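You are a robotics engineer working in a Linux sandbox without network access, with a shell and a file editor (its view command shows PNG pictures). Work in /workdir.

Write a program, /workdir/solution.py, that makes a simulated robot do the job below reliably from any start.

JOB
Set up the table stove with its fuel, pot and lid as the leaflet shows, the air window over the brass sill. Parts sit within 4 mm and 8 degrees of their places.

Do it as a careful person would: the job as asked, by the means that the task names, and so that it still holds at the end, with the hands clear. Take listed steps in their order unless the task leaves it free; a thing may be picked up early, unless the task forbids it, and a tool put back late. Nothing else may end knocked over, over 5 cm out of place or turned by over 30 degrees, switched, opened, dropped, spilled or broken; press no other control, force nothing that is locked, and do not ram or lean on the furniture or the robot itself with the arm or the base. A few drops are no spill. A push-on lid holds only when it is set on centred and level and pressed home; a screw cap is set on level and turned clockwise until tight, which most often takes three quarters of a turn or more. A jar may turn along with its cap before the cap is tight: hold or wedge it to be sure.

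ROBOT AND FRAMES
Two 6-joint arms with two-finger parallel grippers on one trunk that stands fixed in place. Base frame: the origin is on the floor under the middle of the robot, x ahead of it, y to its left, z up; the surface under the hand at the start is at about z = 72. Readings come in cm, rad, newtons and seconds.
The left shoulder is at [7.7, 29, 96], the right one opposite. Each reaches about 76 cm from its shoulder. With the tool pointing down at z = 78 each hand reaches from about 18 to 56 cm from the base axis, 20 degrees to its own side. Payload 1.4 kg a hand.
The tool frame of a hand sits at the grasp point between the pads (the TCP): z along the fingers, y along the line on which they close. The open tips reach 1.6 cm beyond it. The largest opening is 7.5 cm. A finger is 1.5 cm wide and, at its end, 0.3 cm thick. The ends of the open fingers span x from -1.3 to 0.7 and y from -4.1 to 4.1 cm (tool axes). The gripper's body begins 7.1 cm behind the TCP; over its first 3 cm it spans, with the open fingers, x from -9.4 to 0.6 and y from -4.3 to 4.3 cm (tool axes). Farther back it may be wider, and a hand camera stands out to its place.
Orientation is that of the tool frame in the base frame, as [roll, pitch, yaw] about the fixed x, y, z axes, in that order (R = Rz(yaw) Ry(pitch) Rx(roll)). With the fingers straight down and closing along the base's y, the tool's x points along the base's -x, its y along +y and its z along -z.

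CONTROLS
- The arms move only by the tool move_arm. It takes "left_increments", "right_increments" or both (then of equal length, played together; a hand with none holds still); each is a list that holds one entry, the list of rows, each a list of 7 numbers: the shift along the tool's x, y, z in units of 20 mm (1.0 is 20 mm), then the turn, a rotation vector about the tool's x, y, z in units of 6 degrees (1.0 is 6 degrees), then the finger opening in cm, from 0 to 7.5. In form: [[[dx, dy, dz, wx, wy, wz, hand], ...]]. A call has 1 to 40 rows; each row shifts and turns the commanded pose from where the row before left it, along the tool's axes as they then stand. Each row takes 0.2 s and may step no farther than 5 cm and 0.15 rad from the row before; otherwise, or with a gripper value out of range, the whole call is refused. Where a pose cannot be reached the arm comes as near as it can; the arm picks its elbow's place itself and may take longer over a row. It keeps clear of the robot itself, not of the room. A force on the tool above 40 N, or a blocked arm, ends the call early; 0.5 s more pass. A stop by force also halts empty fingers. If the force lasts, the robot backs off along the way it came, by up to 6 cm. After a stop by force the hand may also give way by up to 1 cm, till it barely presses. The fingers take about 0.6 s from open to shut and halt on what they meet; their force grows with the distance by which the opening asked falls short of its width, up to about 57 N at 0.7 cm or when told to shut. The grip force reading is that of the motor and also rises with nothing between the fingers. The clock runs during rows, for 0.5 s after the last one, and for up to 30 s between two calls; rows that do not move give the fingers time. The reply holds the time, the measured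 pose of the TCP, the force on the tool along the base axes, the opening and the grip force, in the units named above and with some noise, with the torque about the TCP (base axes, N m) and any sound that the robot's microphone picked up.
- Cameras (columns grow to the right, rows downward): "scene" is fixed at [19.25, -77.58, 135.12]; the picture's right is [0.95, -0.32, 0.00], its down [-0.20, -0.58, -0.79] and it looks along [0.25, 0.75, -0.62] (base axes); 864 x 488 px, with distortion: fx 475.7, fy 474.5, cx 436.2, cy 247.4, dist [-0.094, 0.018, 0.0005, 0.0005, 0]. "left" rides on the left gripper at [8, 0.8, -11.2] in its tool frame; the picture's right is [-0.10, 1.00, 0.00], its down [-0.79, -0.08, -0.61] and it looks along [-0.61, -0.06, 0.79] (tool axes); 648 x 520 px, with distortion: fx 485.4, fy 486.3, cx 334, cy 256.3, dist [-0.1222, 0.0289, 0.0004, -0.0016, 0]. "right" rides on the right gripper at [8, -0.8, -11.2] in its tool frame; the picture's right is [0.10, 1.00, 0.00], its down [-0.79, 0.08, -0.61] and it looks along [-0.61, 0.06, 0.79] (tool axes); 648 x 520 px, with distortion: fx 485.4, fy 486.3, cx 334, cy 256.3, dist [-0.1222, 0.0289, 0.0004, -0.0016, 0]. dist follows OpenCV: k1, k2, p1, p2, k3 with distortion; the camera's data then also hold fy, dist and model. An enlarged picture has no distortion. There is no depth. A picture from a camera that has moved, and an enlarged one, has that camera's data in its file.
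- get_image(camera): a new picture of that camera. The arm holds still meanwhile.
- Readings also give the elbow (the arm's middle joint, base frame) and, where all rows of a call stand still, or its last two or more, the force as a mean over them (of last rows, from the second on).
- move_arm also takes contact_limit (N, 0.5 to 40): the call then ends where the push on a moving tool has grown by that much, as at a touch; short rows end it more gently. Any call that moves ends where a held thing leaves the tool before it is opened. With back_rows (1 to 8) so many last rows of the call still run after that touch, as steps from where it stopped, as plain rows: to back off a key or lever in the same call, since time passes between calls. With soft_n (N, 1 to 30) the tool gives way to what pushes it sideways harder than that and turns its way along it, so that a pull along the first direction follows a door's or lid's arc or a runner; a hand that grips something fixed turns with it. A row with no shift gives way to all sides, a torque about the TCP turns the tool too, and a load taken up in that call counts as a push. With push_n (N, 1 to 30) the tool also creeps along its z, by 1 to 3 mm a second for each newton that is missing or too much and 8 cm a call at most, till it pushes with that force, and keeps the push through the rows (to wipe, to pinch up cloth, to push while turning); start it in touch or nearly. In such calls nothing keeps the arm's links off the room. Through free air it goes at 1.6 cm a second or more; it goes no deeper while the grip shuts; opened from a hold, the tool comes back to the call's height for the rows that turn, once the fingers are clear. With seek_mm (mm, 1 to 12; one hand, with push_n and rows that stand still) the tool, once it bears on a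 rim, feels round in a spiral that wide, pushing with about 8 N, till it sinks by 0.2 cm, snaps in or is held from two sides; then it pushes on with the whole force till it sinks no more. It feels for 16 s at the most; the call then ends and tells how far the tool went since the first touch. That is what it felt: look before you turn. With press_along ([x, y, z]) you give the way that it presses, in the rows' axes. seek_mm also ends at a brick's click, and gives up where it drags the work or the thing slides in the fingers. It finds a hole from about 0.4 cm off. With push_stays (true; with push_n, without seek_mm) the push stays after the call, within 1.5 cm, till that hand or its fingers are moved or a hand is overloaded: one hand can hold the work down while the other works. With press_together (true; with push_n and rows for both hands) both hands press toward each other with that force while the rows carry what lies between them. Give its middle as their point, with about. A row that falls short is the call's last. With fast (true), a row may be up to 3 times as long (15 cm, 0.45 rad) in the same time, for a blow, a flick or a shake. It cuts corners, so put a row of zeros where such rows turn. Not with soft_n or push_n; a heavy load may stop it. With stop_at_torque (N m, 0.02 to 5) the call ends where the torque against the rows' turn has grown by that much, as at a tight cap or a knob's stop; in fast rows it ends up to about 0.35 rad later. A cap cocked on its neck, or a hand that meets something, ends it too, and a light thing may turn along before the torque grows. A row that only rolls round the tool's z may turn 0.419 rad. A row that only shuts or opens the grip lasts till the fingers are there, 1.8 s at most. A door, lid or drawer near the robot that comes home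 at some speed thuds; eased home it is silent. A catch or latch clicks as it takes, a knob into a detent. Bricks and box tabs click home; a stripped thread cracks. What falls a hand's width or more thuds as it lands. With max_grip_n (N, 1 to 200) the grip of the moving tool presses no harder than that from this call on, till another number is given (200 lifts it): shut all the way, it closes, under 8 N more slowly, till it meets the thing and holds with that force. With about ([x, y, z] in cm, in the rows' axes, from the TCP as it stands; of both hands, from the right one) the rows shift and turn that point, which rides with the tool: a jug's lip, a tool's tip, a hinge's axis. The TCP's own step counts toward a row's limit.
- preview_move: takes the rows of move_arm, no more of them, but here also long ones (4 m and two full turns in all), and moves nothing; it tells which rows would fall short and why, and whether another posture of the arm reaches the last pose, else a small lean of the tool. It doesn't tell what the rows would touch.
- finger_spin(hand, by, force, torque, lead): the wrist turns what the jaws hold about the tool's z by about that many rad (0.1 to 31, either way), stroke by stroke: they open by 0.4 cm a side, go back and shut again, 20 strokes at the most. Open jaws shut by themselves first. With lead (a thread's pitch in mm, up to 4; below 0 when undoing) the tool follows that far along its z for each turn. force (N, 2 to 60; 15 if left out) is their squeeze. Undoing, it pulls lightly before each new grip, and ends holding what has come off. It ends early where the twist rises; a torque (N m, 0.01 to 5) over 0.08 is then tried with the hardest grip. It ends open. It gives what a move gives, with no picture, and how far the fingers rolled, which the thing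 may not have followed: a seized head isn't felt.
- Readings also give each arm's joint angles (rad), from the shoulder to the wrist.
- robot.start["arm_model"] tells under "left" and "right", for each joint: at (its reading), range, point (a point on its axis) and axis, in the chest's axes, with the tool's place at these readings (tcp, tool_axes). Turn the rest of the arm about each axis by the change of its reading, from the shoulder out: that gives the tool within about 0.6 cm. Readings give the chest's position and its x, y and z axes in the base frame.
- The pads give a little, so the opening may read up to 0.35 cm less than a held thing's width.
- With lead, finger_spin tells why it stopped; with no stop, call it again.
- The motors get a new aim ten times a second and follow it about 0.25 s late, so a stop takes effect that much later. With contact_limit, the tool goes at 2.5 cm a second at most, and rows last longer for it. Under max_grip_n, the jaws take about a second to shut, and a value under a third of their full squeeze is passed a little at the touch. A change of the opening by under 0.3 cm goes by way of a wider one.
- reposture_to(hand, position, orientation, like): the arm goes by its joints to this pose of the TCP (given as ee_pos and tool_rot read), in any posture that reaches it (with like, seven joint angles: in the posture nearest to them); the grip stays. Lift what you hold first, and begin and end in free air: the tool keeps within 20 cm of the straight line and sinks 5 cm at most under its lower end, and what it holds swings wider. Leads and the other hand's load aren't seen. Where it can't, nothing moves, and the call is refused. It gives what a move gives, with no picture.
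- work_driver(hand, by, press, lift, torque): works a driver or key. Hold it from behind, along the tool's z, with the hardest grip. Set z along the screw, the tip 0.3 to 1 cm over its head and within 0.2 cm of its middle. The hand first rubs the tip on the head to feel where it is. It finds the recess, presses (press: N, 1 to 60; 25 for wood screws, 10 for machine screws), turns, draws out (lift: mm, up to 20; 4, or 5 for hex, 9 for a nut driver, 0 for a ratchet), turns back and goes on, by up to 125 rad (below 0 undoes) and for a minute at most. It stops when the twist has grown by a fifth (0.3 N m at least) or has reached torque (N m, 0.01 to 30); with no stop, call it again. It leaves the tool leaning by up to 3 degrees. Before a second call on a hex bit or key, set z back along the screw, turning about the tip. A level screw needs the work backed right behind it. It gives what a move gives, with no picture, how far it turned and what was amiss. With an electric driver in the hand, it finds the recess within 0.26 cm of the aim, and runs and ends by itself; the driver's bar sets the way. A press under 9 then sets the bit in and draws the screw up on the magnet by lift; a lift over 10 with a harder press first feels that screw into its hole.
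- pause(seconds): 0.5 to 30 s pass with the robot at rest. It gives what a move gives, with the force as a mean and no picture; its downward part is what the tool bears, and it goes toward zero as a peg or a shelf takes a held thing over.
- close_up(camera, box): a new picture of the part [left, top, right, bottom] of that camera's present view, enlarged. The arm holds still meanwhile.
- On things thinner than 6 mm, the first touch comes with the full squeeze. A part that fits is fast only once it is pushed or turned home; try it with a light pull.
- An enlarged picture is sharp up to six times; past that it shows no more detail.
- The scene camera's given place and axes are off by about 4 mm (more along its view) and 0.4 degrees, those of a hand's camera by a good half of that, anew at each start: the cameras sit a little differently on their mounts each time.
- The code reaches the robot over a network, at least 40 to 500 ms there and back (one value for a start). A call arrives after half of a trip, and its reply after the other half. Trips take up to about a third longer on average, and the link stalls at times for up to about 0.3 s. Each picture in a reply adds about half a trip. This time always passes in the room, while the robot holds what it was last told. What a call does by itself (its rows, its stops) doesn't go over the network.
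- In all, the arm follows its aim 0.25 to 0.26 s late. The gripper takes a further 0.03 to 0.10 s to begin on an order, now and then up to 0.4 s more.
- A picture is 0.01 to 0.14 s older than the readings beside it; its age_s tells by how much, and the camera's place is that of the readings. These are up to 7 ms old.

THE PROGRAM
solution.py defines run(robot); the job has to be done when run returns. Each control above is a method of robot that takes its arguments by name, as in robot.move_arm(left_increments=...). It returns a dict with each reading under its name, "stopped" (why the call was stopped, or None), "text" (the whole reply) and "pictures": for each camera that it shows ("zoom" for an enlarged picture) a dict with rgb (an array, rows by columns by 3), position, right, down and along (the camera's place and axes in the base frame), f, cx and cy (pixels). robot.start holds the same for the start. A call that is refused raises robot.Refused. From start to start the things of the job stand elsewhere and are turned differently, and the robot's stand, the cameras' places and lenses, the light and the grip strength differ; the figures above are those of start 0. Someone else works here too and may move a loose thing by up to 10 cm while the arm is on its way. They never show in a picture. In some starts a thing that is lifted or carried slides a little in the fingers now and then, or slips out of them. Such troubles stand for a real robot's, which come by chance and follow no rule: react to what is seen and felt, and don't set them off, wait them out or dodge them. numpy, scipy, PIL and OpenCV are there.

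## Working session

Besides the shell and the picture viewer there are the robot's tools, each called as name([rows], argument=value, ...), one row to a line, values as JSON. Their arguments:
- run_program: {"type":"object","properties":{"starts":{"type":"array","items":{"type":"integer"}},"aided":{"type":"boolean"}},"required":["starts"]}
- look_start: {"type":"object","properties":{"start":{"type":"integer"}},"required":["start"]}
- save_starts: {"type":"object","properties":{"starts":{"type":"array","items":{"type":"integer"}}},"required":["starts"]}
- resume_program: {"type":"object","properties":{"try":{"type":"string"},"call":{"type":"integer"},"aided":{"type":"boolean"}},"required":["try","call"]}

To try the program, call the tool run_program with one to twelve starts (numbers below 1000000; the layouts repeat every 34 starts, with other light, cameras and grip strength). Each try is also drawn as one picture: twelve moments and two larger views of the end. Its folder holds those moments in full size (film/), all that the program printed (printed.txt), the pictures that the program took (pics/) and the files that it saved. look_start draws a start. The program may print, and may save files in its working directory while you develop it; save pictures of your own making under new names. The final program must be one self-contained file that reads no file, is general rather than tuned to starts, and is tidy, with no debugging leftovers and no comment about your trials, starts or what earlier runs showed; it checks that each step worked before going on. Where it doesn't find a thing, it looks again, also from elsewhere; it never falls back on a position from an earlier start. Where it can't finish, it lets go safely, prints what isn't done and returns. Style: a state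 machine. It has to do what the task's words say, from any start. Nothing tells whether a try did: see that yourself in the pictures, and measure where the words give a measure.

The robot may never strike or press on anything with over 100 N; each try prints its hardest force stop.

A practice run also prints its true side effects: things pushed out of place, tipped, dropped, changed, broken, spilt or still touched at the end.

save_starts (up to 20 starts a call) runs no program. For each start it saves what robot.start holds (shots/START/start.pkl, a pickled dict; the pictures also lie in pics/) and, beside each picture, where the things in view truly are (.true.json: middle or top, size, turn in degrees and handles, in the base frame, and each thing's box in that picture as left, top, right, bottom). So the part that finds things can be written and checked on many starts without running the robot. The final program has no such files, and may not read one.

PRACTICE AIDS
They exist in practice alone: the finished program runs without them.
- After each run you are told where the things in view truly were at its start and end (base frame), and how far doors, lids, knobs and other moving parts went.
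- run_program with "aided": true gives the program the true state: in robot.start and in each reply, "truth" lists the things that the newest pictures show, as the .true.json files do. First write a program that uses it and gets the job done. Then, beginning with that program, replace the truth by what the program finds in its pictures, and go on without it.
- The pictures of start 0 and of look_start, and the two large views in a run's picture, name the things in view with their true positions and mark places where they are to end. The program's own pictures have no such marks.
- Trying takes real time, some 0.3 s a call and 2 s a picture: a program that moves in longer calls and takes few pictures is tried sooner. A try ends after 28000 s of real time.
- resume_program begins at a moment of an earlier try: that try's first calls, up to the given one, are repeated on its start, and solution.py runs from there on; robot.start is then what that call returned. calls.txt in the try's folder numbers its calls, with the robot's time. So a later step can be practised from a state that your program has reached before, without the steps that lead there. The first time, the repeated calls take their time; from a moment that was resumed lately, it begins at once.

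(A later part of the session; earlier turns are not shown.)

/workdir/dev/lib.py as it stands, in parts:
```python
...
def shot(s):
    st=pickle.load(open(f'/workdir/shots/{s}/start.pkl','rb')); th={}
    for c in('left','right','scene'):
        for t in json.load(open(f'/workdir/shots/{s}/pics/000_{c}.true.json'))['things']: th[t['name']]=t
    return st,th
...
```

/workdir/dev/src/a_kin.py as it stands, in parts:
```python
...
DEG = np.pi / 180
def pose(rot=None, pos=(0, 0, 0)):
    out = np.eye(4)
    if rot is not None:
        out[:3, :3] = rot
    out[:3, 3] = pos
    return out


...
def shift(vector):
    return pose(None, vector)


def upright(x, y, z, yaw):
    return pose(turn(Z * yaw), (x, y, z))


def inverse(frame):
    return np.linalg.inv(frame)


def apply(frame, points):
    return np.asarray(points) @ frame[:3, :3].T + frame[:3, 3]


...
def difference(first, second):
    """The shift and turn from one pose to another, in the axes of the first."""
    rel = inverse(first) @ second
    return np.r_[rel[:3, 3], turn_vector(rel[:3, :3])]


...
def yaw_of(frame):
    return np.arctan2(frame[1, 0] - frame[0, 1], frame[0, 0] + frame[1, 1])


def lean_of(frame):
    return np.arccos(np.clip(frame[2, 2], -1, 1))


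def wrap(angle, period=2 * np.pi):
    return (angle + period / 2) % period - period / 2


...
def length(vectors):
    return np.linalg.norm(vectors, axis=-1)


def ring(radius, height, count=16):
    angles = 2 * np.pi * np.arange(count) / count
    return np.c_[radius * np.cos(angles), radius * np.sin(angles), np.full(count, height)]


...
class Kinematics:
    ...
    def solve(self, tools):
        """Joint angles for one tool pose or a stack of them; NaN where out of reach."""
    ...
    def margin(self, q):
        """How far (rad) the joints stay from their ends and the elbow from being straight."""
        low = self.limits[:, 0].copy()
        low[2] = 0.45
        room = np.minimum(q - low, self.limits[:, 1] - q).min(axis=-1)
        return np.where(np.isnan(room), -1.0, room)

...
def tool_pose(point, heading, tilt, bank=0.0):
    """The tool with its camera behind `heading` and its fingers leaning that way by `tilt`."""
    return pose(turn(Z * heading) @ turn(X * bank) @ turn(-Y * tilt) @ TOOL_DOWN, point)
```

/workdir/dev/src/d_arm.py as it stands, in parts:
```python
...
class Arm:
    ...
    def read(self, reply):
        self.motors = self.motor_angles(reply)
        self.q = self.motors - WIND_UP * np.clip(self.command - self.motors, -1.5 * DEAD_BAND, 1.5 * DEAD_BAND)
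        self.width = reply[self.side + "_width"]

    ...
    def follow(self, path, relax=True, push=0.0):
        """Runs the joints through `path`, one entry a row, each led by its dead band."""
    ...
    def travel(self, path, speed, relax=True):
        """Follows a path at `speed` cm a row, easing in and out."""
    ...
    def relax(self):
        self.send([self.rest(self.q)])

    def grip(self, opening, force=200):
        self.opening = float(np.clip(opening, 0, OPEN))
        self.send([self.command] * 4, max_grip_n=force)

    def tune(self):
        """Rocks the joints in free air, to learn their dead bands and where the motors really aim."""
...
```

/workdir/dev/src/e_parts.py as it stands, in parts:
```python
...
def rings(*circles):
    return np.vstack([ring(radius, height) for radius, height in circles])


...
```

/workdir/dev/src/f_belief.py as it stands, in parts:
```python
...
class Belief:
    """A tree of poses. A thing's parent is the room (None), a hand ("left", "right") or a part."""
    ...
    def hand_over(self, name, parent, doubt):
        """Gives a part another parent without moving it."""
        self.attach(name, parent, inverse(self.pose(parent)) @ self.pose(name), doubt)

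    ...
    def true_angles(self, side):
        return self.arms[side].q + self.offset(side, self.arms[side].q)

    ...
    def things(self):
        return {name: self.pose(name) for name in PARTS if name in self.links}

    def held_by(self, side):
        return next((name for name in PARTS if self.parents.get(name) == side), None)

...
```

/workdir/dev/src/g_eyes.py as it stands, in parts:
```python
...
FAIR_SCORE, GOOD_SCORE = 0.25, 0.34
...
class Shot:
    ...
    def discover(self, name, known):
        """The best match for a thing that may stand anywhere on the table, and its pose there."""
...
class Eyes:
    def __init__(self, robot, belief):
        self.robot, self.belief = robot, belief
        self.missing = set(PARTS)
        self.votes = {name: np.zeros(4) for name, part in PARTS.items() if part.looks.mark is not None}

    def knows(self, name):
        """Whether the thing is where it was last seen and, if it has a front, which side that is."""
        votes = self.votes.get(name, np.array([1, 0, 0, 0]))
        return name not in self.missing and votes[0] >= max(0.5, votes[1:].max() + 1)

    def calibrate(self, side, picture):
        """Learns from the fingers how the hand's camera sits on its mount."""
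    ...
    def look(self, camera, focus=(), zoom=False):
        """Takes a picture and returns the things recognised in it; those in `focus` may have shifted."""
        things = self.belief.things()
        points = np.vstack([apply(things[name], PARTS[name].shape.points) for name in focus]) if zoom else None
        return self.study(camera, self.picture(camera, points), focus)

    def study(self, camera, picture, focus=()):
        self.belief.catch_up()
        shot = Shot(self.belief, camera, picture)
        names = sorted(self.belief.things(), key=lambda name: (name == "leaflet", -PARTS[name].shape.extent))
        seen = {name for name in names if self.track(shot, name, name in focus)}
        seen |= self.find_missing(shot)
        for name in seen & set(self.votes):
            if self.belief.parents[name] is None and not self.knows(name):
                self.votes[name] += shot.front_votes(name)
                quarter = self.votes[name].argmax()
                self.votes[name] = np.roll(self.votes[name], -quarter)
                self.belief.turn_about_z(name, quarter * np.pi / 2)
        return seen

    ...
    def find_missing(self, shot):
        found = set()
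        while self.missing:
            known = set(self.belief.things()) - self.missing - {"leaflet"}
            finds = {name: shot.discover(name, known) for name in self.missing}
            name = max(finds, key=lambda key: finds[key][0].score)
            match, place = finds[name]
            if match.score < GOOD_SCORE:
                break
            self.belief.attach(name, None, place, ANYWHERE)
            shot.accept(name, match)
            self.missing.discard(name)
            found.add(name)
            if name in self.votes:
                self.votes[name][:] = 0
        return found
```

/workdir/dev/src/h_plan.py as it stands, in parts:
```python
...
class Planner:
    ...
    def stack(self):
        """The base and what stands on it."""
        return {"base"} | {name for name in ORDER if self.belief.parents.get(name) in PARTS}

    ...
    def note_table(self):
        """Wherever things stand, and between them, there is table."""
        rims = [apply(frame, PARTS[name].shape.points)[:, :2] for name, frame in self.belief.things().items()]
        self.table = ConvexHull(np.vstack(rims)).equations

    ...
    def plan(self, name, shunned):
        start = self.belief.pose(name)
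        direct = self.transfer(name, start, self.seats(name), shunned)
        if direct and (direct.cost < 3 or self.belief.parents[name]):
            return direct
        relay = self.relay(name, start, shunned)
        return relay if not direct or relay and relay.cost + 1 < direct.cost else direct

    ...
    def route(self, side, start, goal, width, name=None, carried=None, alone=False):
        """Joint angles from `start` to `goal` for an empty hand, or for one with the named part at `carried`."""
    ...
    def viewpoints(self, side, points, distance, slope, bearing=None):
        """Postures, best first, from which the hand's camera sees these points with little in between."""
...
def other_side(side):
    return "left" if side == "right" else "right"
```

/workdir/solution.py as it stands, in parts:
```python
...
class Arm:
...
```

```bash
cd /workdir; cat dev/src/h_plan.py; cat dev/lib.py
```

```text
# --------------------------------------------------------------------------------------
# Planning: grips, routes and viewpoints, all in true poses and true joint angles
# --------------------------------------------------------------------------------------

FINGER_ROOM = 0.95      # between an open finger and the part
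HIGH = 11.0             # an empty hand passes above every loose part
HOVER = 0.55            # a part is lined up this far above its entry
CLEAR_SIGHT = 18 * DEG  # from the tool's axis to the middle of what the fingers leave of the camera's view


def grips(part):
    """Tool poses in the part's axes that hold it, and a cost for each."""
    hold, poses, costs = part.hold, [], []
    pad = np.array([-0.2, 0, 1.6]) - np.array([0.1, 0, 0.5]) * min(2.5, part.shape.height - hold.tip)
    tips = np.array([(x, 0, FINGER[0, 0]) for x in FINGER[0, 1:3]])
    nearest = min(np.hypot(x, y) for x, y, _, _ in hold.spots)
    for (x, y, heading, bank), tilt in itertools.product(hold.spots, np.arange(-10, hold.steepest + 1, 5) * DEG):
        tool = tool_pose((x, y, 0), heading, tilt, bank) @ shift(-pad)
        poses.append(shift(Z * (hold.tip - apply(tool, tips)[:, 2].min())) @ tool)
        costs.append(np.hypot(1, (tilt - 15 * DEG) / (20 * DEG)) - 1 + 0.3 * (np.hypot(x, y) - nearest))
    return np.array(poses), np.array(costs)


def part_balls(part):
    points = part.shape.points
    _, first = np.unique(np.round(points / 1.5), axis=0, return_index=True)
    return np.c_[points[first], np.full(len(first), 0.1)]


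@dataclass
class Plan:
    side: str
    grip: np.ndarray    # the tool in the part's axes
    goal: np.ndarray    # the part at the end
    cost: float
    final: bool = True


class Planner:
    def __init__(self, belief):
        self.belief = belief
        self.table = None
        self.grips = {name: grips(PARTS[name]) for name in ORDER}

    def stack(self):
        """The base and what stands on it."""
        return {"base"} | {name for name in ORDER if self.belief.parents.get(name) in PARTS}

    def seats(self, name, yaws=None):
        """The poses at which the part sits right, or would but for its turn."""
        seat = PARTS[name].seat
        support = self.belief.pose(seat.support)
        yaw = yaw_of(self.belief.pose("base") if name == "lid" else support)
        return np.array([upright(*apply(support, Z * seat.rest), yaw + angle * DEG) for angle in yaws or seat.yaws])

    def obstacles(self, but=()):
        return [(PARTS[name].shape, frame) for name, frame in self.belief.things().items()
                if name not in but and self.belief.parents[name] not in self.belief.arms]

    @staticmethod
    def gap(balls, obstacles):
        return min((shape.distance(apply(inverse(frame), balls[:, :3])) - balls[:, 3]).min()
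                   for shape, frame in obstacles)

    def gap_to_robot(self, side, balls):
        other = self.belief.body(other_side(side))
        apart = length(balls[:, None, :3] - other[:, :3]) - balls[:, 3:] - other[:, 3]
        return min(apart.min() - 1.5, self.gap(balls, [(SHOULDERS, np.eye(4))]))

    def crowding(self, name, tool):
        """A cost for how near the open hand comes to other things on its way down to this pose."""
        hand = moved(tool, hand_balls(min(OPEN, PARTS[name].hold.width + 2 * FINGER_ROOM)))
        hand = np.vstack([hand + [0, 0, rise, 0] for rise in (0, 3, 7)])
        fingers, bulk = hand[hand[:, 3] < 1.25], hand[hand[:, 3] >= 1.25]
        on_stack = length(tool[:2, 3] - self.belief.pose("base")[:2, 3]) < 8
        fixed = [(SHOULDERS, np.eye(4))]
        gap = min(self.gap(fingers, fixed + self.obstacles({name} | (self.stack() if on_stack else set()))),
                  self.gap(bulk, fixed + self.obstacles({name})) - 0.5, (bulk[:, 2] - bulk[:, 3]).min() - TABLE - 0.5)
        return 6 * np.exp(-gap / 0.6) if gap > 0.25 else np.inf

    def strain(self, side, tools, rises):
        kin = self.belief.arms[side].kin
        return np.max([kin.strain(self.belief.readings(side, kin.solve(shift(Z * rise) @ tools)))
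                       for rise in rises], axis=0)

    def options(self, name, side, start, goals):
        """The arm's costs of moving the part to each goal (rows) with each grip (columns)."""
        poses, costs = self.grips[name]
        seat = PARTS[name].seat
        to_clear = seat.entry - seat.rest + 2.5 if name != "stove" else 8.0
        turns = np.abs(wrap(np.array([yaw_of(goal) for goal in goals]) - yaw_of(start)))
        return (costs + self.strain(side, start @ poses, (0, 6)) + 0.15 * turns[:, None]
                + 1.5 * self.strain(side, goals[:, None] @ poses, (0, to_clear)))

    def transfer(self, name, start, goals, shunned=()):
        """The cheapest way to take the part from `start` to one of the goals in a single grip."""
        poses, sides = self.grips[name][0], list(self.belief.arms)
        costs = np.array([self.options(name, side, start, goals) for side in sides])
        for side, grip in shunned:
            costs[sides.index(side)] += 1.5 * (np.abs(poses - grip).max(axis=(1, 2)) < 0.3)
        best, crowded = None, {}
        for index in np.argsort(costs, axis=None)[:1500]:
            if costs.flat[index] >= (best.cost - 0.1 if best else np.inf):
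                break
            arm, goal, grip = np.unravel_index(index, costs.shape)
            plan = Plan(sides[arm], poses[grip], goals[goal], costs.flat[index])
            for tool in (start @ plan.grip, plan.goal @ plan.grip):
                key = np.round(tool, 2).tobytes()
                if key not in crowded:
                    crowded[key] = self.crowding(name, tool)
                plan.cost += crowded[key]
            if plan.cost < (best.cost - 0.1 if best else np.inf) and self.can_carry(name, start, plan):
                best = plan
        return best

    def can_carry(self, name, start, plan):
        ends = self.belief.arms[plan.side].kin.solve(np.array([start, plan.goal]) @ plan.grip)
        return self.route(plan.side, *ends, PARTS[name].hold.width, name, inverse(plan.grip), alone=True) is not None

    def note_table(self):
        """Wherever things stand, and between them, there is table."""
        rims = [apply(frame, PARTS[name].shape.points)[:, :2] for name, frame in self.belief.things().items()]
        self.table = ConvexHull(np.vstack(rims)).equations

    def free_spots(self, name):
        """Places on the table with room for this part, roomiest first, and the room at each."""
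        shape = PARTS[name].shape
        spots = grid(np.arange(22, 60, 1.5), np.arange(-45, 45, 1.5), [TABLE])
        spots = spots[(spots[:, :2] @ self.table[:, :2].T + self.table[:, 2]).max(axis=1) < -0.7 * shape.radius]
        rim = rings((shape.radius, 1), (shape.radius / 2, 1), (shape.radius, shape.height), (0, 1))
        rooms = np.min([other.distance(apply(inverse(frame), spots[:, None] + rim)).min(axis=1)
                        for other, frame in self.obstacles({name})], axis=0)
        chosen = []
        for index in np.argsort(-rooms)[:(rooms > 1.0).sum()]:
            if all(length(spots[index] - spot) > 5 for spot, _ in chosen):
                chosen.append((spots[index], rooms[index]))
        return chosen

    def relay(self, name, start, shunned):
        """A move to a stop from which a second grip takes the part to its seat. The lid can stop on the pot."""
        seats, sides, stops = self.seats(name), list(self.belief.arms), []
        spots = [(seats[0, :3, 3], np.inf)] if name == "lid" else self.free_spots(name)
        for spot, room in spots:
            turned = np.array([upright(*spot, yaw * DEG) for yaw in ANY_YAW])
            for goals in [turned] if PARTS[name].seat.yaws == ANY_YAW else turned[:, None]:
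                cost = sum(min(self.options(name, side, *leg).min() for side in sides)
                           for leg in ((start, goals), (goals[0], seats)))
                stops.append((cost + 3 * np.exp(-room / 1.5), goals))
        plans = []
        for cost, goals in sorted(stops, key=lambda stop: stop[0])[:30]:
            plan = np.isfinite(cost) and len(plans) < 4 and self.transfer(name, start, goals, shunned)
            onward = plan and self.transfer(name, plan.goal, seats)
            if onward:
                plans.append(Plan(plan.side, plan.grip, plan.goal, plan.cost + onward.cost, final=False))
        return min(plans, key=lambda plan: plan.cost, default=None)

    def plan(self, name, shunned):
        start = self.belief.pose(name)
        direct = self.transfer(name, start, self.seats(name), shunned)
        if direct and (direct.cost < 3 or self.belief.parents[name]):
            return direct
        relay = self.relay(name, start, shunned)
        return relay if not direct or relay and relay.cost + 1 < direct.cost else direct

    def sweep(self, side, start, goal, carried, bow):
        """Tool poses along a line, bent aside by `bow`; a carried part stays level."""
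        kin = self.belief.arms[side].kin
        ends = [kin.forward(q) @ (np.eye(4) if carried is None else carried) for q in (start, goal)]
        count = int(max(length(ends[1][:3, 3] - ends[0][:3, 3]) / 1.5, np.abs(goal - start).max() / 0.08)) + 2
        shares = np.linspace(0, 1, count)
        frames = np.array([kin.forward(start + share * (goal - start)) for share in shares])
        if carried is not None:
            leans = [turn_vector(turn(-Z * yaw_of(end)) @ end[:3, :3]) for end in ends]
            frames = np.array([pose(turn(Z * yaw_of(frame @ carried)) @ turn(lean))
                               for frame, lean in zip(frames, np.linspace(*leans, count))])
        frames[:, :3, 3] = np.linspace(ends[0][:3, 3], ends[1][:3, 3], count) + np.outer(np.sin(np.pi * shares), bow)
        return frames if carried is None else frames @ inverse(carried)

    def lifted(self, tools, balls, obstacles, margin, floor):
        """The same way, raised just over all that stands in it, with upright first and last legs."""
        centres = balls[:, :3] @ tools[:, :3, :3].transpose(0, 2, 1) + tools[:, None, :3, 3]
        needs = [TABLE + floor + balls[:, 3] - centres[..., 2]]
        needs += [shape.roof(apply(inverse(frame), centres), balls[:, 3] + margin) for shape, frame in obstacles]
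        heights = tools[:, 2, 3] + np.max(needs, axis=(0, 2)).clip(0)
        steps = np.abs(np.subtract.outer(*[np.arange(len(tools))] * 2))
        rises = (heights - 0.9 * (steps - 1).clip(0)).max(axis=1) - tools[:, 2, 3]
        first, last = (np.linspace(0, rise, int(rise / 1.5) + 2)[:-1] for rise in rises[[0, -1]])
        return np.array([shift(Z * rise) @ tools[0] for rise in first]
                        + [shift(Z * rise) @ tool for rise, tool in zip(rises, tools)]
                        + [shift(Z * rise) @ tools[-1] for rise in last[::-1]])

    def route(self, side, start, goal, width, name=None, carried=None, alone=False):
        """Joint angles from `start` to `goal` for an empty hand, or for one with the named part at `carried`."""
        kin, hand = self.belief.arms[side].kin, hand_balls(width)
        balls = hand if name is None else np.vstack([hand, moved(carried, part_balls(PARTS[name]))])
        obstacles = self.obstacles({name})
        inward = unit((kin.origin - kin.forward((start + goal) / 2)[:3, 3]) * [1, 1, 0])
        for margin, bow in itertools.product((2.2, 1.4, 0.8), (0 * X, 7 * inward, 7 * X, 15 * inward)):
            tools = self.sweep(side, start, goal, carried, bow)
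            tools = self.lifted(tools, balls, obstacles, margin, margin if name else HIGH * margin / 2.2)
            path = kin.solve(tools)
            reached = kin.margin(self.belief.readings(side, path)) > 0.04
            reached[[0, -1]] = True
            if name and not reached.all():
                continue
            for column in path.T:
                column[~reached] = np.interp(np.flatnonzero(~reached), np.flatnonzero(reached), column[reached])
            if np.abs(np.diff(path, axis=0)).max() < 0.5 and self.passable(side, path, reached, balls, alone):
                return path
        return None

    def passable(self, side, path, reached, balls, alone):
        """Checks a path against the robot, and against the things where it had to leave its planned line."""
        kin, gaps = self.belief.arms[side].kin, []
        for q, as_planned in zip(path, reached):
            hand = moved(kin.forward(q), balls)
            gaps.append(self.gap(hand, [(SHOULDERS, np.eye(4))]) if alone else
                        self.gap_to_robot(side, np.vstack([hand, link_balls(kin, q)[4:]])))
            if not as_planned and min(self.gap(hand, self.obstacles()), (hand[:, 2] - hand[:, 3]).min() - TABLE) < 0.8:
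                return False
        return min(gaps) > min(1.0, gaps[0] - 0.3, gaps[-1] - 0.3)

    def viewpoints(self, side, points, distance, slope, bearing=None):
        """Postures, best first, from which the hand's camera sees these points with little in between."""
        kin, target = self.belief.arms[side].kin, (points.min(axis=0) + points.max(axis=0)) / 2
        outward = np.arctan2(*(target - kin.origin)[1::-1])
        mount = self.belief.links[side + " camera"][:3, 3]
        trials = grid(outward + np.arange(-75, 76, 15) * DEG, slope + np.arange(-10, 41, 10) * DEG,
                      distance + np.array([-4, 0, 5, 10]))
        tools = np.array([tool_pose(target - far * turn(Z * heading) @ turn(Y * dip) @ X, heading,
                                    np.pi / 2 - dip - CLEAR_SIGHT) @ shift(-mount) for heading, dip, far in trials])
        postures = kin.solve(tools)
        costs = (0.4 * self.strain(side, tools, (0,)) + ((trials[:, 1] - slope) / 0.45) ** 2
                 + ((trials[:, 2] - distance) / 12) ** 2)
        if bearing is not None:
            costs += (wrap(trials[:, 0] - bearing) / 0.8) ** 2
        blockers, obstacles, found = Blockers(self.belief, side), self.obstacles(), []
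        for index in np.argsort(costs)[:min(70, np.isfinite(costs).sum())]:
            hand = moved(tools[index], hand_balls(OPEN))
            room = min(self.gap(hand, obstacles), (hand[:, 2] - hand[:, 3]).min() - TABLE - HIGH + 4,
                       self.gap_to_robot(side, np.vstack([hand, link_balls(kin, postures[index])[4:]])))
            if room > 2.5:
                hidden = blockers.hide(apply(tools[index], mount), points, but=[side, *self.stack()])
                found.append((costs[index] + 4 * hidden.mean() + 2 * np.exp(-room / 2), index))
        return [postures[index] for _, index in sorted(found)]


def other_side(side):
    return "left" if side == "right" else "right"
import sys,pickle,json,glob,time,os
def _load(*names):
    for f in sorted(glob.glob('/workdir/dev/src/*.py')):
        if not names or os.path.basename(f)[0] in names: exec(compile(open(f).read(),f,'exec'),globals())
_load(*os.environ.get('ONLY',''))
np.set_printoptions(precision=2, suppress=True, linewidth=170)
NAMES={'slate stove base':'base','round ash pan':'pan','brass fire cup':'cup','blue fuel tablet':'tablet','clay stove':'stove','iron cross trivet':'trivet','black stew pot':'pot','wooden pot lid':'lid','leaflet':'leaflet'}
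def truth_of(things): return {NAMES[t['name']]:upright(t['centre'][0],t['centre'][1],t['foot_top_z'][0],t['yaw']*DEG) for t in things if t['name'] in NAMES}
def shot(s):
    st=pickle.load(open(f'/workdir/shots/{s}/start.pkl','rb')); th={}
    for c in('left','right','scene'):
        for t in json.load(open(f'/workdir/shots/{s}/pics/000_{c}.true.json'))['things']: th[t['name']]=t
    return st,th
def rgb_of(v): return np.clip(np.exp(v.tone)-25,0,255).astype(np.uint8)
def overlay(v,items,scale=1,gamma=.7):
    im=cv2.resize((255*(rgb_of(v)[...,::-1]/255.)**gamma).astype(np.uint8),None,fx=scale,fy=scale,interpolation=cv2.INTER_CUBIC)
    for spots,col in items:
        for u in (v.project(spots)+.5)*scale-.5:
            if abs(u).max()<1e4: cv2.circle(im,(int(u[0]*16),int(u[1]*16)),14,col,-1,cv2.LINE_AA,4)
    return im
def tile(ims,n,path='/workdir/dev/m.png'):
    h=max(i.shape[0] for i in ims); w=max(i.shape[1] for i in ims)
    ims=[np.pad(i,((0,h-i.shape[0]),(0,w-i.shape[1]),(0,0))) for i in ims]
    while len(ims)%n: ims.append(ims[0]*0)
    cv2.imwrite(path,np.vstack([np.hstack(ims[i:i+n]) for i in range(0,len(ims),n)]))
```

View /workdir/start0/pics/000_scene.png

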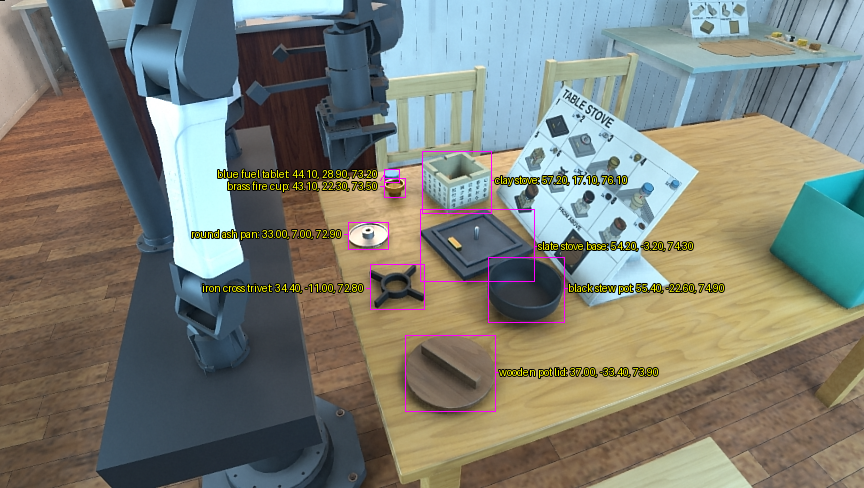

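```bash
cd /workdir; ls; ls runs dev dev/old; cat dev/t_scene.py; cat dev/t_dbg.py; cat shots/0/pics/000_scene.true.json | head -c 2500
```

```text
dev
pics
runs
shots
solution.py
start0
dev:
ana1.py
ana2.py
ana3.py
ana4.py
analib.py
c0.py
cam0.pkl
cam3.pkl
cam6.pkl
col.pkl
dims_new.json
explore2.py
explore3.py
explore4.py
explore5.py
explore_body.py
f0.py
f1.py
f2.py
geo.py
geofit.py
geolib.py
k0.py
lib.py
m.png
m2.png
old
plot.py
simple.py
src
t_dbg.py
t_kin.py
t_plan.py
t_scene.py

dev/old:
a_kin.py
b_shape.py
c_view.py
d_arm.py

runs:
002_start0
003_start0
004_start0
004_start3
004_start6
005_start1
005_start12
005_start6
006_start1
007_start1
007_start3
008_start1
008_start3
exec(open('/workdir/dev/lib.py').read())
class Fake:
    def __init__(s,st): s.start=st
def err(n,T,U):
    per={'base':360,'stove':360,'trivet':90,'lid':180,'leaflet':360}.get(n)
    if n=='leaflet': U=U@upright(0,-9.65,0,np.pi/2)
    return length(T[:2,3]-U[:2,3]),(wrap(yaw_of(T)-yaw_of(U),per*DEG)/DEG if per else 0)
for s in map(int,sys.argv[1:]):
    st,th=shot(s); tr=truth_of(th.values()); R=Fake(st); arms={k:Arm(R,k) for k in('left','right')}
    B=Belief(arms,st['pictures']); E=Eyes(R,B); t0=time.time(); out=[]
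    for k in arms: E.calibrate(k,st['pictures'][k])
    for c in ('scene','left','right'): out.append(''.join(sorted(n[:2] for n in E.study(c,st['pictures'][c]))))
    print(s,'%.0fs'%(time.time()-t0),out,'missing',sorted(E.missing),' '.join('%s %.1f/%.0f%s'%(n[:2],*err(n,T,tr[n]),'' if E.knows(n) else '?') for n,T in B.things().items() if n in tr),flush=True)
exec(open('/workdir/dev/t_plan.py').read().split("for s in map")[0])
def setup(s):
    st,th=shot(s); tr=truth_of(th.values()); R=Fake(st); arms={k:Arm(R,k) for k in('left','right')}
    B=Belief(arms,st['pictures'])
    for k,sg in(('left',1),('right',-1)): arms[k].q=arms[k].kin.solve(tool_pose([30,42*sg,102],-.4*sg,.1))
    if 'leaflet' in tr: tr['leaflet']=tr['leaflet']@upright(0,-9.65,0,np.pi/2)
    else: tr['leaflet']=upright(tr['base'][0,3]+13,tr['base'][1,3],72,0)
    for n,T in tr.items(): B.attach(n,None,T,ANYWHERE)
    return B,Planner(B)
{"time_s": 0.0, "things": [{"name": "slate stove base", "centre": [54.2, -3.2, 74.3], "size": [17.6, 17.6, 4.7], "yaw": -78.0, "tilt": 0, "foot_top_z": [72.0, 76.7], "box": [420, 209, 534, 281]}, {"name": "round ash pan", "centre": [33.0, 7.0, 72.9], "size": [8.8, 8.8, 1.8], "yaw": -9.0, "tilt": 0, "foot_top_z": [72.0, 73.8], "box": [348, 222, 388, 249]}, {"name": "brass fire cup", "centre": [43.1, 22.3, 73.5], "size": [4.9, 4.9, 3.1], "yaw": -6.0, "tilt": 0, "foot_top_z": [72.0, 75.1], "box": [384, 178, 405, 197]}, {"name": "blue fuel tablet", "centre": [44.1, 28.9, 73.2], "size": [3.8, 3.8, 2.4], "yaw": -167.0, "tilt": 0, "foot_top_z": [72.0, 74.4], "box": [384, 169, 399, 182]}, {"name": "clay stove", "centre": [57.2, 17.1, 76.1], "size": [12.0, 12.0, 8.2], "yaw": -167.0, "tilt": 0, "foot_top_z": [72.0, 80.2], "box": [422, 151, 491, 213]}, {"name": "iron cross trivet",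 "centre": [34.4, -11.0, 72.8], "size": [12.6, 12.6, 1.6], "yaw": -52.0, "tilt": 0, "foot_top_z": [72.0, 73.6], "box": [370, 264, 424, 309]}, {"name": "black stew pot", "centre": [55.4, -22.6, 74.9], "size": [13.6, 13.6, 5.7], "yaw": -88.0, "tilt": 0, "foot_top_z": [72.0, 77.7], "box": [488, 257, 564, 322]}, {"name": "wooden pot lid", "centre": [37.0, -33.4, 73.9], "size": [14.2, 14.2, 3.8], "yaw": 121.0, "tilt": 0, "foot_top_z": [72.0, 75.8], "box": [405, 335, 495, 411]}]}
```

```bash
cd /workdir; cat dev/explore5.py; cat runs/008_start1/printed.txt | head -60; ls runs/006_start1/pics | head; df -h /workdir | tail -1; head -5 runs/008_start1/calls.txt
```

```text
def line(a,q,step=.07):
    n=int(np.abs(q-a.q).max()/step)+1
    return [a.q+(q-a.q)*(i+1)/n for i in range(n)]
def run(robot):
    np.set_printoptions(precision=1,suppress=True,linewidth=200)
    arms={s:Arm(robot,s) for s in ('left','right')}
    arms['left'].follow(line(arms['left'],arms['left'].kin.solve(tool_pose([26,36,99],0.2,0.1))))
    a=arms['right']
    for T in (tool_pose([52,-4,86],.5,.35),tool_pose([40,-4,84],.9,.15)):
        q0=a.kin.solve(T); a.learn(a.follow(line(a,q0)))
        for n,leadin,H in ((5,.015,1.5),(10,.015,1.5),(5,0,1.5),(3,.015,1.0)):
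            up=a.kin.solve(shift([0,0,H])@T); d=up-q0
            d=np.where(np.abs(d)<leadin,np.where(d<0,-1,1)*leadin,d); d[0]*=.6
            E=[];M=[]
            for i in range(5):
                a.follow(line(a,q0+d,.02),relax=False,hold=1)
                w=a.follow([q0+d*(1-(k+1)/n) for k in range(n)])
                E.append((a.kin.forward(a.q)[:3,3]-T[:3,3])*10); M.append(a.miss*1e3)
            print(n,leadin,H,np.mean(E,0),np.std(E,0),'|',np.mean(M,0),np.std(M,0),np.sign(d))
5 0.015 1.5 [-2.4 -0.2 -2.7] [1.  0.6 1.3] | [ -1.8   1.  -11.4   2.4  -0.2  -2.2] [0.8 1.5 6.5 3.6 0.1 1.2] [ 1. -1. -1.  1.  1.  1.]
10 0.015 1.5 [-2.3  0.3 -2.2] [0.5 0.3 0.2] | [-2.  -0.2 -7.2 -0.1  1.8 -1.3] [0.6 2.  3.5 2.9 1.  1.1] [ 1. -1. -1.  1.  1.  1.]
5 0 1.5 [-1.7 -0.3 -2.2] [0.9 0.2 0.8] | [-1.1 -2.4 -2.9 -2.8  0.1 -0. ] [0.7 0.1 2.7 3.  0.2 0. ] [ 0. -1. -1.  1.  0.  0.]
3 0.015 1.0 [-1.8  0.3 -1.9] [0.5 1.1 0.9] | [-2.3 -2.2 -2.4 -2.4 -0.4 -1.3] [1.6 2.1 6.3 3.3 2.1 2.9] [ 1. -1. -1.  1.  1.  1.]
5 0.015 1.5 [-1.2  0.5 -1.5] [0.3 0.5 0.3] | [-3.2 -4.6  1.6 -2.4 -2.4 -3.9] [1.1 1.3 2.9 2.1 2.3 2.8] [ 1. -1. -1.  1.  1.  1.]
10 0.015 1.5 [-1.  -0.3 -3. ] [0.3 0.4 1.1] | [-1.5 -8.7  2.2 -2.4 -2.2 -4.4] [1.3 2.1 2.4 2.8 1.7 0.8] [ 1. -1. -1.  1.  1.  1.]
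5 0 1.5 [-0.1  0.  -2.6] [0.4 0.2 0.2] | [ -0.2 -11.7   9.3  -6.5   0.1  -0.2] [0.4 1.9 3.  3.6 0.2 0.3] [ 0. -1. -1.  1.  0.  0.]
3 0.015 1.0 [ 0.5 -0.6 -3.3] [1.1 0.4 0.9] | [  0.9 -16.1  13.8  -9.8  -2.2   0.2] [1.6 1.1 3.2 1.9 1.6 2.4] [ 1. -1. -1.  1.  1.  1.]
000_left.json
000_left.png
000_right.json
000_right.png
000_scene.json
000_scene.png
001_zoom.json
001_zoom.png
002_zoom.json
002_zoom.png
/dev/vda        252G  2.0G   80G   3% /
1 4.0 s move_arm
2 8.0 s move_arm
3 9.6 s move_arm
4 12.4 s move_arm
5 14.2 s move_arm
```

```bash
cd /workdir; cat > dev/src/i_hands.py <<'EOF'


# --------------------------------------------------------------------------------------
# Taking the hands to true poses
# --------------------------------------------------------------------------------------

RUN_UP = 1.5
LEAD_IN = np.array([0.009, 0.015, 0.015, 0.015, 0.015, 0.015])
PARKED = {"left": tool_pose((30, 42, 102), -0.4, 0.1), "right": tool_pose((30, -42, 102), 0.4, 0.1)}


class Setback(Exception):
    """A step did not work."""


class Hands:
    def __init__(self, belief, planner):
        self.belief, self.planner, self.arms = belief, planner, belief.arms
        self.trim = {side: np.zeros(6) for side in self.arms}

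    def readings(self, side, tool, rises):
        """The joint readings that put the tool so far above this pose."""
        kin = self.arms[side].kin
        path = self.belief.readings(side, kin.solve(np.array([shift(Z * rise) @ tool for rise in rises])))
        if kin.margin(path).min() < 0:
            raise Setback("the pose is out of reach")
        return path

    def go(self, side, goal):
        """Takes an arm and its load to these true joint angles, if there is a clear route."""
        arm, name, start = self.arms[side], self.belief.held_by(side), self.belief.true_angles(side)
        if arm.kin.margin(self.belief.readings(side, goal)) < 0.02:
            return False
        path = self.planner.route(side, start, goal, arm.width, name, self.belief.links.get(name))
        if path is not None:
            arm.travel(self.belief.readings(side, path), 2.0 if name else 3.5)
            self.trim[side][:] = 0
        return path is not None

    def go_to(self, side, tools):
        """Goes to the first of these tool poses that it can, with the other arm out of the way if need be."""
        goals = self.arms[side].kin.solve(np.array(tools))
        if not any(self.go(side, goal) for goal in goals):
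            self.park(other_side(side))
            if not any(self.go(side, goal) for goal in goals):
                raise Setback("there is no clear route")

    def park(self, side):
        goal = self.arms[side].kin.solve(PARKED[side])
        if np.abs(goal - self.belief.true_angles(side)).max() > 0.15 and not self.belief.held_by(side):
            self.go(side, goal)

    def face(self, side, points, distance, slope, bearing=None):
        """Points a free hand's camera at these points."""
        return any(self.go(side, q) for q in self.planner.viewpoints(side, points, distance, slope, bearing)[:5])

    def rise(self, side, height):
        """Goes straight up, as far as the arm reaches."""
        arm, tool = self.arms[side], self.belief.pose(side)
        tools = np.array([shift(Z * rise) @ tool for rise in np.linspace(0, height, int(height / 0.5) + 2)])
        path = self.belief.readings(side, arm.kin.solve(tools))
        path = path[np.minimum.accumulate(arm.kin.margin(path)) > 0]
        if len(path):
            arm.travel(path, 1.0)

    def come_down(self, side, tool, run_up=RUN_UP, lead_in=0.0, relax=True):
        """Comes down on a pose from above, each time in the same way, so that its miss can be led ahead."""
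        arm, (top, goal) = self.arms[side], self.readings(side, tool, (run_up, 0))
        back = np.where(top - goal < -0.004, -1, 1) * np.maximum(np.abs(top - goal), lead_in)
        aim = goal + self.trim[side]
        up = np.linspace(arm.q, aim + back, int(np.abs(aim + back - arm.q).max() / 0.02) + 3)[1:]
        arm.follow([*up, up[-1], *np.linspace(aim + back, aim, int(run_up / 0.5) + 6)[1:]], relax)
        self.trim[side] += np.clip(0.8 * (goal - arm.q), -0.02, 0.02)

    def sink(self, side, tool, start, end, push=0.0):
        """Goes on down, slowly, from one height over this pose to another."""
        rises = np.linspace(start, end, int((start - end) / 0.2) + 3)[1:]
        self.arms[side].follow(self.readings(side, tool, rises) + self.trim[side], relax=False, push=push)
EOF
cat > dev/src/j_job.py <<'EOF'


# --------------------------------------------------------------------------------------
# The job, as a state machine
# --------------------------------------------------------------------------------------

MOST_PICKS, MOST_INSERTIONS = 7, 5
SEARCH_SPOTS = [(42, 20), (42, -22), (55, 0), (32, 0), (55, 25), (55, -28), (30, 28), (30, -32), (45, 38), (45, -45)]


class State(Enum):
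    SURVEY = auto()
    FIND = auto()
    PLAN = auto()
    REACH = auto()
    GRASP = auto()
    LIFT = auto()
    CARRY = auto()
    ALIGN = auto()
    LOWER = auto()
    RELEASE = auto()
    CHECK = auto()
    RECOVER = auto()
    RETIRE = auto()
    DONE = auto()


class Job:
    def __init__(self, robot):
        self.robot = robot
        self.arms = {side: Arm(robot, side) for side in ("left", "right")}
        self.belief = Belief(self.arms, robot.start["pictures"])
        self.eyes = Eyes(robot, self.belief)
        self.planner = Planner(self.belief)
        self.hands = Hands(self.belief, self.planner)
        self.todo, self.plan, self.shunned = list(ORDER), None, []
        self.picks = self.insertions = 0
        self.watcher = None

    def run(self):
        state = State.SURVEY
        while state is not State.DONE:
            try:
                state = getattr(self, "on_" + state.name.lower())()
            except (Setback, Interrupted, self.robot.Refused) as trouble:
                print(f"{state.name.lower()}: {trouble}")
                state = {State.RECOVER: State.RETIRE, State.RETIRE: State.DONE}.get(state, State.RECOVER)
        print("Not done: " + ", ".join(self.todo) if self.todo else "The stove is set up.")

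    # What is in hand

    @property
    def name(self):
        return self.todo[0]

    @property
    def part(self):
        return PARTS[self.name]

    @property
    def side(self):
        return self.plan.side

    @property
    def arm(self):
        return self.arms[self.side]

    def gripping_pose(self):
        return self.belief.pose(self.name) @ self.plan.grip

    def goal(self):
        """Where the part is to go, by the latest look at its support."""
        if not self.plan.final:
            return self.plan.goal
        yaw, seats = yaw_of(self.plan.goal), self.planner.seats(self.name)
        if self.part.seat.yaws == ANY_YAW:
            return upright(*seats[0, :3, 3], yaw)
        return min(seats, key=lambda seat: abs(wrap(yaw_of(seat) - yaw)))

    def placing_pose(self, rise=0.0):
        return shift(Z * rise) @ self.goal() @ inverse(self.belief.links[self.name])

    def entry(self):
        """The height over its goal at which the part first meets something."""
        return self.part.seat.entry - self.part.seat.rest if self.plan.final or self.name == "lid" else 0.0

    def offsets(self, goal):
        """How far the points of the part's guiding edge lie from where they are at `goal`."""
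        edge = ring(self.part.seat.guide, 0)
        actual = self.belief.pose(self.name)
        if self.part.seat.yaws == ANY_YAW or self.name == "lid":
            goal = upright(*goal[:3, 3], yaw_of(actual))
        return apply(actual, edge) - apply(goal, edge)

    # Looking

    def search(self, wanted, witnesses=1):
        """Looks from one place after another until all the wanted things are known."""
        for attempt in range(2 * len(SEARCH_SPOTS)):
            doubtful = [name for name in wanted if not self.eyes.knows(name, witnesses)]
            if not doubtful:
                break
            name = doubtful[attempt % len(doubtful)]
            if name in self.belief.links and (name not in self.eyes.missing or attempt < 2):
                spot = self.belief.pose(name)[:2, 3]
            else:
                spot = np.array(SEARCH_SPOTS[attempt % len(SEARCH_SPOTS)])
            side = "left" if spot[1] + (12, -12)[attempt % 2] > 0 else "right"
            self.hands.park(other_side(side))
            outward = np.arctan2(*(spot - self.arms[side].kin.origin[:2])[::-1])
            points = ring(7, TABLE + 2) + np.r_[spot, 0]
            if self.hands.face(side, points, 36, 55 * DEG, outward + (0, 0.8, -0.8)[attempt % 3]):
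                self.eyes.look(side)
            if attempt % 2:
                self.eyes.look("scene")
        return all(self.eyes.knows(name) for name in wanted)

    def post_watcher(self, place):
        """Has the free hand's camera watch the part's foot at this pose from the side."""
        points = apply(place, rings((self.part.shape.radius, 0), (self.part.seat.guide, -1), (0, 1)))
        side = other_side(self.side)
        self.watcher = side if self.hands.face(side, points, 33, 38 * DEG) else "scene"

    def watch(self, focus):
        """Looks with the working hand and with the watcher, and returns what either has seen."""
        seen = self.eyes.look(self.side, focus)
        if self.watcher:
            seen |= self.eyes.look(self.watcher, focus, zoom=True)
        return seen

    def watch_seat(self):
        seen = self.watch([self.name, *self.planner.stack()])
        if self.name not in seen:
            raise Setback(f"the {self.name} is not seen in the hand")
        if not seen & self.planner.stack():
            raise Setback("the base is not where it was")

    # The states

    def on_survey(self):
        pictures = self.robot.start["pictures"]
        for side in self.arms:
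            self.eyes.calibrate(side, pictures[side])
        for camera in (*self.arms, "scene"):
            self.eyes.study(camera, pictures[camera])
        for side, arm in self.arms.items():
            arm.tune()
            arm.travel([arm.kin.solve(PARKED[side])], 3.5)
        for camera in ("scene", *self.arms):
            self.eyes.look(camera)
        self.search(["base", *ORDER], witnesses=2)
        self.planner.note_table()
        return State.FIND

    def on_find(self):
        if not self.todo or self.picks >= MOST_PICKS:
            return State.RETIRE
        self.search([name for name in self.todo[1:] if name in self.eyes.missing])
        return State.PLAN if self.search(["base", self.name]) else State.RETIRE

    def on_plan(self):
        self.picks, self.insertions, self.watcher = self.picks + 1, 0, None
        self.plan = self.planner.plan(self.name, self.shunned)
        if self.plan is None:
            raise Setback(f"no grip takes the {self.name} to its place")
        return State.REACH

    def on_reach(self):
        self.hands.park(other_side(self.side))
        self.arm.grip(self.part.hold.width + 2 * FINGER_ROOM)
        tool, start = self.gripping_pose(), self.belief.pose(self.name)
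        height = max(HIGH + TABLE - tool[2, 3] + 1.6, 6)
        backs = [-min(height, height / max(-tool[2, 2], 0.1)) * share * tool[:3, 2] * [1, 1, 0] for share in (1, 0.5, 0)]
        self.hands.go_to(self.side, [shift(back + Z * rise) @ tool for rise in (height, 6) for back in backs])
        if self.belief.parents[self.name] or lean_of(tool) < 145 * DEG:
            self.post_watcher(start)
        if self.name not in self.watch([self.name]):
            self.eyes.missing.add(self.name)
            return State.FIND
        return State.GRASP if length(difference(start, self.belief.pose(self.name))[:3]) < 1.5 else State.FIND

    def on_grasp(self):
        hold, start = self.part.hold, self.belief.pose(self.name)
        run_up = self.part.shape.height - hold.tip + 1.5
        self.hands.go_to(self.side, [shift(Z * run_up) @ self.gripping_pose()])
        for attempt in range(5):
            if self.name not in self.watch([self.name]):
                raise Setback(f"the {self.name} is not seen under the hand")
            if length(difference(start, self.belief.pose(self.name))[:3]) > 1.5:
                raise Setback(f"the {self.name} has moved")
            miss = self.belief.pose(self.side)[:3, 3] - self.gripping_pose()[:3, 3]
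            if np.all(np.abs(miss) < np.array([0.25, 0.25, 0.15]) * (1 + 0.25 * attempt)):
                break
            self.hands.come_down(self.side, self.gripping_pose(), RUN_UP if attempt else run_up)
        else:
            raise Setback(f"the fingers do not get round the {self.name}")
        self.arm.grip(0, hold.force)
        if not -0.6 < self.arm.width - hold.width < 0.35:
            raise Setback(f"the fingers closed to {self.arm.width} cm on the {self.name}")
        return State.LIFT

    def on_lift(self):
        stacked = self.belief.parents[self.name] is not None
        self.belief.hand_over(self.name, self.side, IN_HAND)
        self.arm.weight = self.part.hold.weight
        self.arm.weight_at = apply(self.belief.links[self.name], self.part.shape.middle)
        self.hands.rise(self.side, 2.0 + stacked * (self.part.seat.entry - self.part.seat.rest))
        if self.name not in self.watch([self.name]):
            raise Setback(f"the {self.name} did not come along")
        return State.CARRY

    def on_carry(self):
        if self.watcher in self.arms:
            self.hands.park(self.watcher)
        top = max(self.belief.pose(name)[2, 3] + PARTS[name].shape.height for name in self.planner.stack())
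        clear = top - self.goal()[2, 3] + 2.0 if self.entry() else 3.0
        self.hands.go_to(self.side, [self.placing_pose(clear)])
        self.post_watcher(shift(Z * self.entry()) @ self.goal())
        self.watch_seat()
        if clear > self.entry() + 3.5:
            self.hands.go_to(self.side, [self.placing_pose(self.entry() + HOVER + RUN_UP)])
        return State.ALIGN

    def on_align(self):
        self.insertions += 1
        if self.insertions > MOST_INSERTIONS:
            raise Setback(f"the {self.name} does not go in")
        hover = self.entry() + HOVER
        self.hands.come_down(self.side, self.placing_pose(hover), lead_in=LEAD_IN)
        self.watch_seat()
        for attempt in range(8):
            self.hands.come_down(self.side, self.placing_pose(hover), lead_in=LEAD_IN, relax=False)
            offsets = self.offsets(shift(Z * hover) @ self.goal())
            if length(offsets[:, :2]).max() < 0.08 + 0.015 * attempt and np.abs(offsets[:, 2]).max() < 0.3:
                break
        return State.LOWER

    def on_lower(self):
        tool, entry = self.placing_pose(), self.entry()
        height = entry + HOVER
        if entry > 1.4:
            self.hands.sink(self.side, tool, height, entry - 0.8)
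            height = entry - 0.8
        if self.offsets(self.goal())[:, 2].mean() < height + 0.45:
            self.hands.sink(self.side, tool, height, -0.25)
        self.arm.relax()
        self.watch_seat()
        offsets = self.offsets(self.goal())
        if not entry or offsets[:, 2].max() < 0.35 and length(offsets[:, :2]).max() < 0.35:
            return State.RELEASE
        self.hands.rise(self.side, max(entry + HOVER - offsets[:, 2].min(), 0.5) + 0.5)
        return State.ALIGN

    def on_release(self):
        support = self.part.seat.support if self.entry() else None
        self.arm.weight = 0.0
        self.arm.relax()
        self.belief.hand_over(self.name, support, SET_DOWN)
        self.arm.grip(self.part.hold.width + 1.5)
        self.hands.rise(self.side, self.part.shape.height - self.part.hold.tip + 3.0)
        return State.CHECK

    def on_check(self):
        seen = self.watch([self.name])
        if self.name not in seen:
            self.eyes.missing.add(self.name)
        elif self.plan.final:
            offsets, turned = self.offsets(self.goal()), wrap(yaw_of(self.belief.pose(self.name)) - yaw_of(self.goal()))
            if (length(offsets[:, :2].mean(axis=0)) < 0.28 and offsets[:, 2].max() < 0.3
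                    and (self.part.seat.yaws == ANY_YAW or abs(turned) < 5 * DEG)):
                self.todo, self.picks, self.shunned = self.todo[1:], 0, []
        return State.FIND

    def on_recover(self):
        return State.RETIRE

    def on_retire(self):
        for side in self.arms:
            self.hands.park(side)
        return State.DONE


def run(robot):
    Job(robot).run()
EOF
python - <<'EOF'
import re
p='/workdir/dev/src/g_eyes.py'; s=open(p).read()
s=s.replace('''        self.missing = set(PARTS)
''','''        self.missing, self.witnesses = set(PARTS), {name: set() for name in PARTS}
''')
s=s.replace('''    def knows(self, name):
        """Whether the thing is where it was last seen and, if it has a front, which side that is."""
        votes = self.votes.get(name, np.array([1, 0, 0, 0]))
        return name not in self.missing and votes[0] >= max(0.5, votes[1:].max() + 1)
''','''    def knows(self, name, witnesses=1):
        """Whether so many cameras have seen the thing where it stands and, if it has a front, which side that is."""
        votes = self.votes.get(name, np.array([1, 0, 0, 0]))
        return (name not in self.missing and len(self.witnesses[name]) >= witnesses
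                and votes[0] >= max(0.5, votes[1:].max() + 1))
''')
s=s.replace('''        seen |= self.find_missing(shot)
''','''        seen |= self.find_missing(shot)
        for name in seen:
            self.witnesses[name].add(camera)
''')
s=s.replace('''            found.add(name)
            if name in self.votes:''','''            self.witnesses[name].clear()
            found.add(name)
            if name in self.votes:''')
s=s.replace('''        while self.missing:
            known = set(self.belief.things()) - self.missing - {"leaflet"}
            finds = {name: shot.discover(name, known) for name in self.missing}
            name = max(finds, key=lambda key: finds[key][0].score)
            match, place = finds[name]
            if match.score < GOOD_SCORE:
                break
''','''        for name in sorted(self.missing, key=lambda name: -PARTS[name].shape.extent):
            match, place = shot.discover(name, set(self.belief.things()) - self.missing - {"leaflet"})
            if match.score < GOOD_SCORE:
                continue
''')
open(p,'w').write(s)
EOF
export OMP_NUM_THREADS=1 OPENBLAS_NUM_THREADS=1
(timeout 500 python dev/t_scene.py 0 1 2 3 4 5 6 7 8 9 > /tmp/a.txt 2>&1 &  timeout 500 python dev/t_scene.py 10 11 12 13 14 15 16 17 18 19 > /tmp/b.txt 2>&1; wait); cat /tmp/a.txt /tmp/b.txt
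```

```text
0 5s ['baculelipaposttatr', 'bacupaposttatr', 'baculipapotr'] missing [] ba 0.4/-0 pa 0.3/0 cu 0.2/0 ta 0.2/0 st 0.2/-0? tr 0.3/0 po 0.4/0 li 0.4/0
1 5s ['baculelipaposttatr', 'bacupaposttatr', 'balipaposttr'] missing [] ba 0.2/1 pa 0.1/0 cu 0.1/0 ta 0.2/0 st 0.2/0 tr 0.1/-0 po 0.2/0 li 0.1/0
2 6s ['balelipapota', 'balest', 'balepapost'] missing ['cup', 'trivet'] ba 0.6/0 pa 0.5/0 ta 25.3/0 st 0.5/0 po 0.6/0 li 0.6/-0 le 0.8/1
3 7s ['baculepatatr', 'baculelist', 'baculipost'] missing [] ba 0.6/1 pa 0.4/0 cu 0.6/0 ta 0.6/0 st 0.6/1? tr 0.5/0 po 0.9/0 li 27.4/-72 le 0.9/0
4 5s ['balelipapostta', 'bacupasttr', 'balipaposttr'] missing [] ba 0.5/1 pa 0.8/0 cu 0.9/0 ta 0.9/0 st 0.7/0? tr 0.5/1 po 0.3/0 li 0.4/-0
5 7s ['baculepasttatr', 'bacupast', 'balisttr'] missing ['pot'] ba 0.8/1 pa 1.1/0 cu 1.1/0 ta 34.4/0 st 1.1/1? tr 0.8/1 li 0.5/1 le 0.9/0
6 6s ['baculeliposttatr', 'bast', 'baliposttr'] missing ['pan'] ba 0.5/-1 cu 0.5/0 ta 0.5/0 st 0.5/-0 tr 0.4/0 po 0.4/0 li 0.3/-0 le 0.9/0
7 5s ['baculelipapostta', 'bacupast', 'balipaposttr'] missing [] ba 0.4/-0 pa 0.4/0 cu 0.7/0 ta 0.4/0 st 0.5/-0 tr 0.5/-0 po 0.5/0 li 0.5/1
8 5s ['baculelipaposttr', 'bapastta', 'bapotr'] missing [] ba 0.6/-0 pa 0.6/0 cu 0.7/0 ta 0.5/0 st 0.6/0 tr 0.7/-0 po 0.8/0 li 21.9/19
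9 5s ['baculeliposttatr', 'bacupaposttr', 'balipotatr'] missing [] ba 0.7/0 pa 0.9/0 cu 0.9/0 ta 61.6/0 st 0.7/1? tr 0.8/0 po 0.7/0 li 0.8/-0
10 5s ['baculelipaposttatr', 'bacupasttatr', 'balipaposttatr'] missing [] ba 1.2/0 pa 1.5/0 cu 1.6/0 ta 1.5/0 st 1.5/0 tr 1.4/0 po 1.1/0 li 1.2/-0
11 5s ['baculelipatr', 'bacupasttatr', 'bapo'] missing [] ba 0.6/1 pa 0.7/0 cu 0.7/0 ta 48.5/0 st 0.7/-180? tr 0.6/0 po 0.5/0 li 0.4/1 le 0.7/0
12 5s ['baculelipaposttatr', 'baposttr', 'bapapost'] missing [] ba 0.4/0 pa 0.4/0 cu 0.6/0 ta 0.6/0 st 0.4/1? tr 0.4/1 po 0.2/0 li 0.2/-0
13 6s ['balelipapotr', 'bacupatatr', 'balipapotr'] missing ['stove'] ba 0.6/0 pa 0.6/0 cu 0.5/0 ta 0.5/0 tr 0.6/-0 po 0.6/0 li 0.6/0 le 0.7/-0
14 7s ['baculepotatr', 'bacupasttatr', 'baliposttr'] missing [] ba 0.4/-0 pa 0.3/0 cu 0.4/0 ta 0.3/0 st 0.4/-0 tr 0.2/-1 po 0.6/0 li 0.6/-0
15 7s ['baculepasttatr', 'bastta', 'bapost'] missing ['lid'] ba 0.1/-0 pa 0.3/0 cu 1.2/0 ta 0.1/0 st 0.1/-90 tr 0.2/-0 po 0.2/0 le 11.2/-0
16 7s ['baculeposttatr', 'bacupaposttr', 'balipatr'] missing [] ba 0.7/-0 pa 0.5/0 cu 0.6/0 ta 37.1/0 st 0.6/0 tr 0.6/-0 po 0.5/0 li 0.7/0
17 7s ['baculepatatr', 'bacupastta', 'balipasttr'] missing ['pot'] ba 0.5/-0 pa 0.6/0 cu 0.6/0 ta 34.4/0 st 0.6/-180 tr 0.5/-0 li 0.5/-0
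18 5s ['baculelipaposttr', 'bapast', 'balipaposttatr'] missing [] ba 0.4/-0 pa 0.2/0 cu 0.2/0 ta 39.2/0 st 0.2/1 tr 0.3/0 po 0.4/0 li 0.3/-1
19 7s ['baculeposttatr', 'bacupasttatr', 'balipaposttr'] missing [] ba 1.0/1 pa 0.6/0 cu 0.3/0 ta 0.7/0 st 0.8/2? tr 0.8/1 po 1.3/0 li 1.2/1
```

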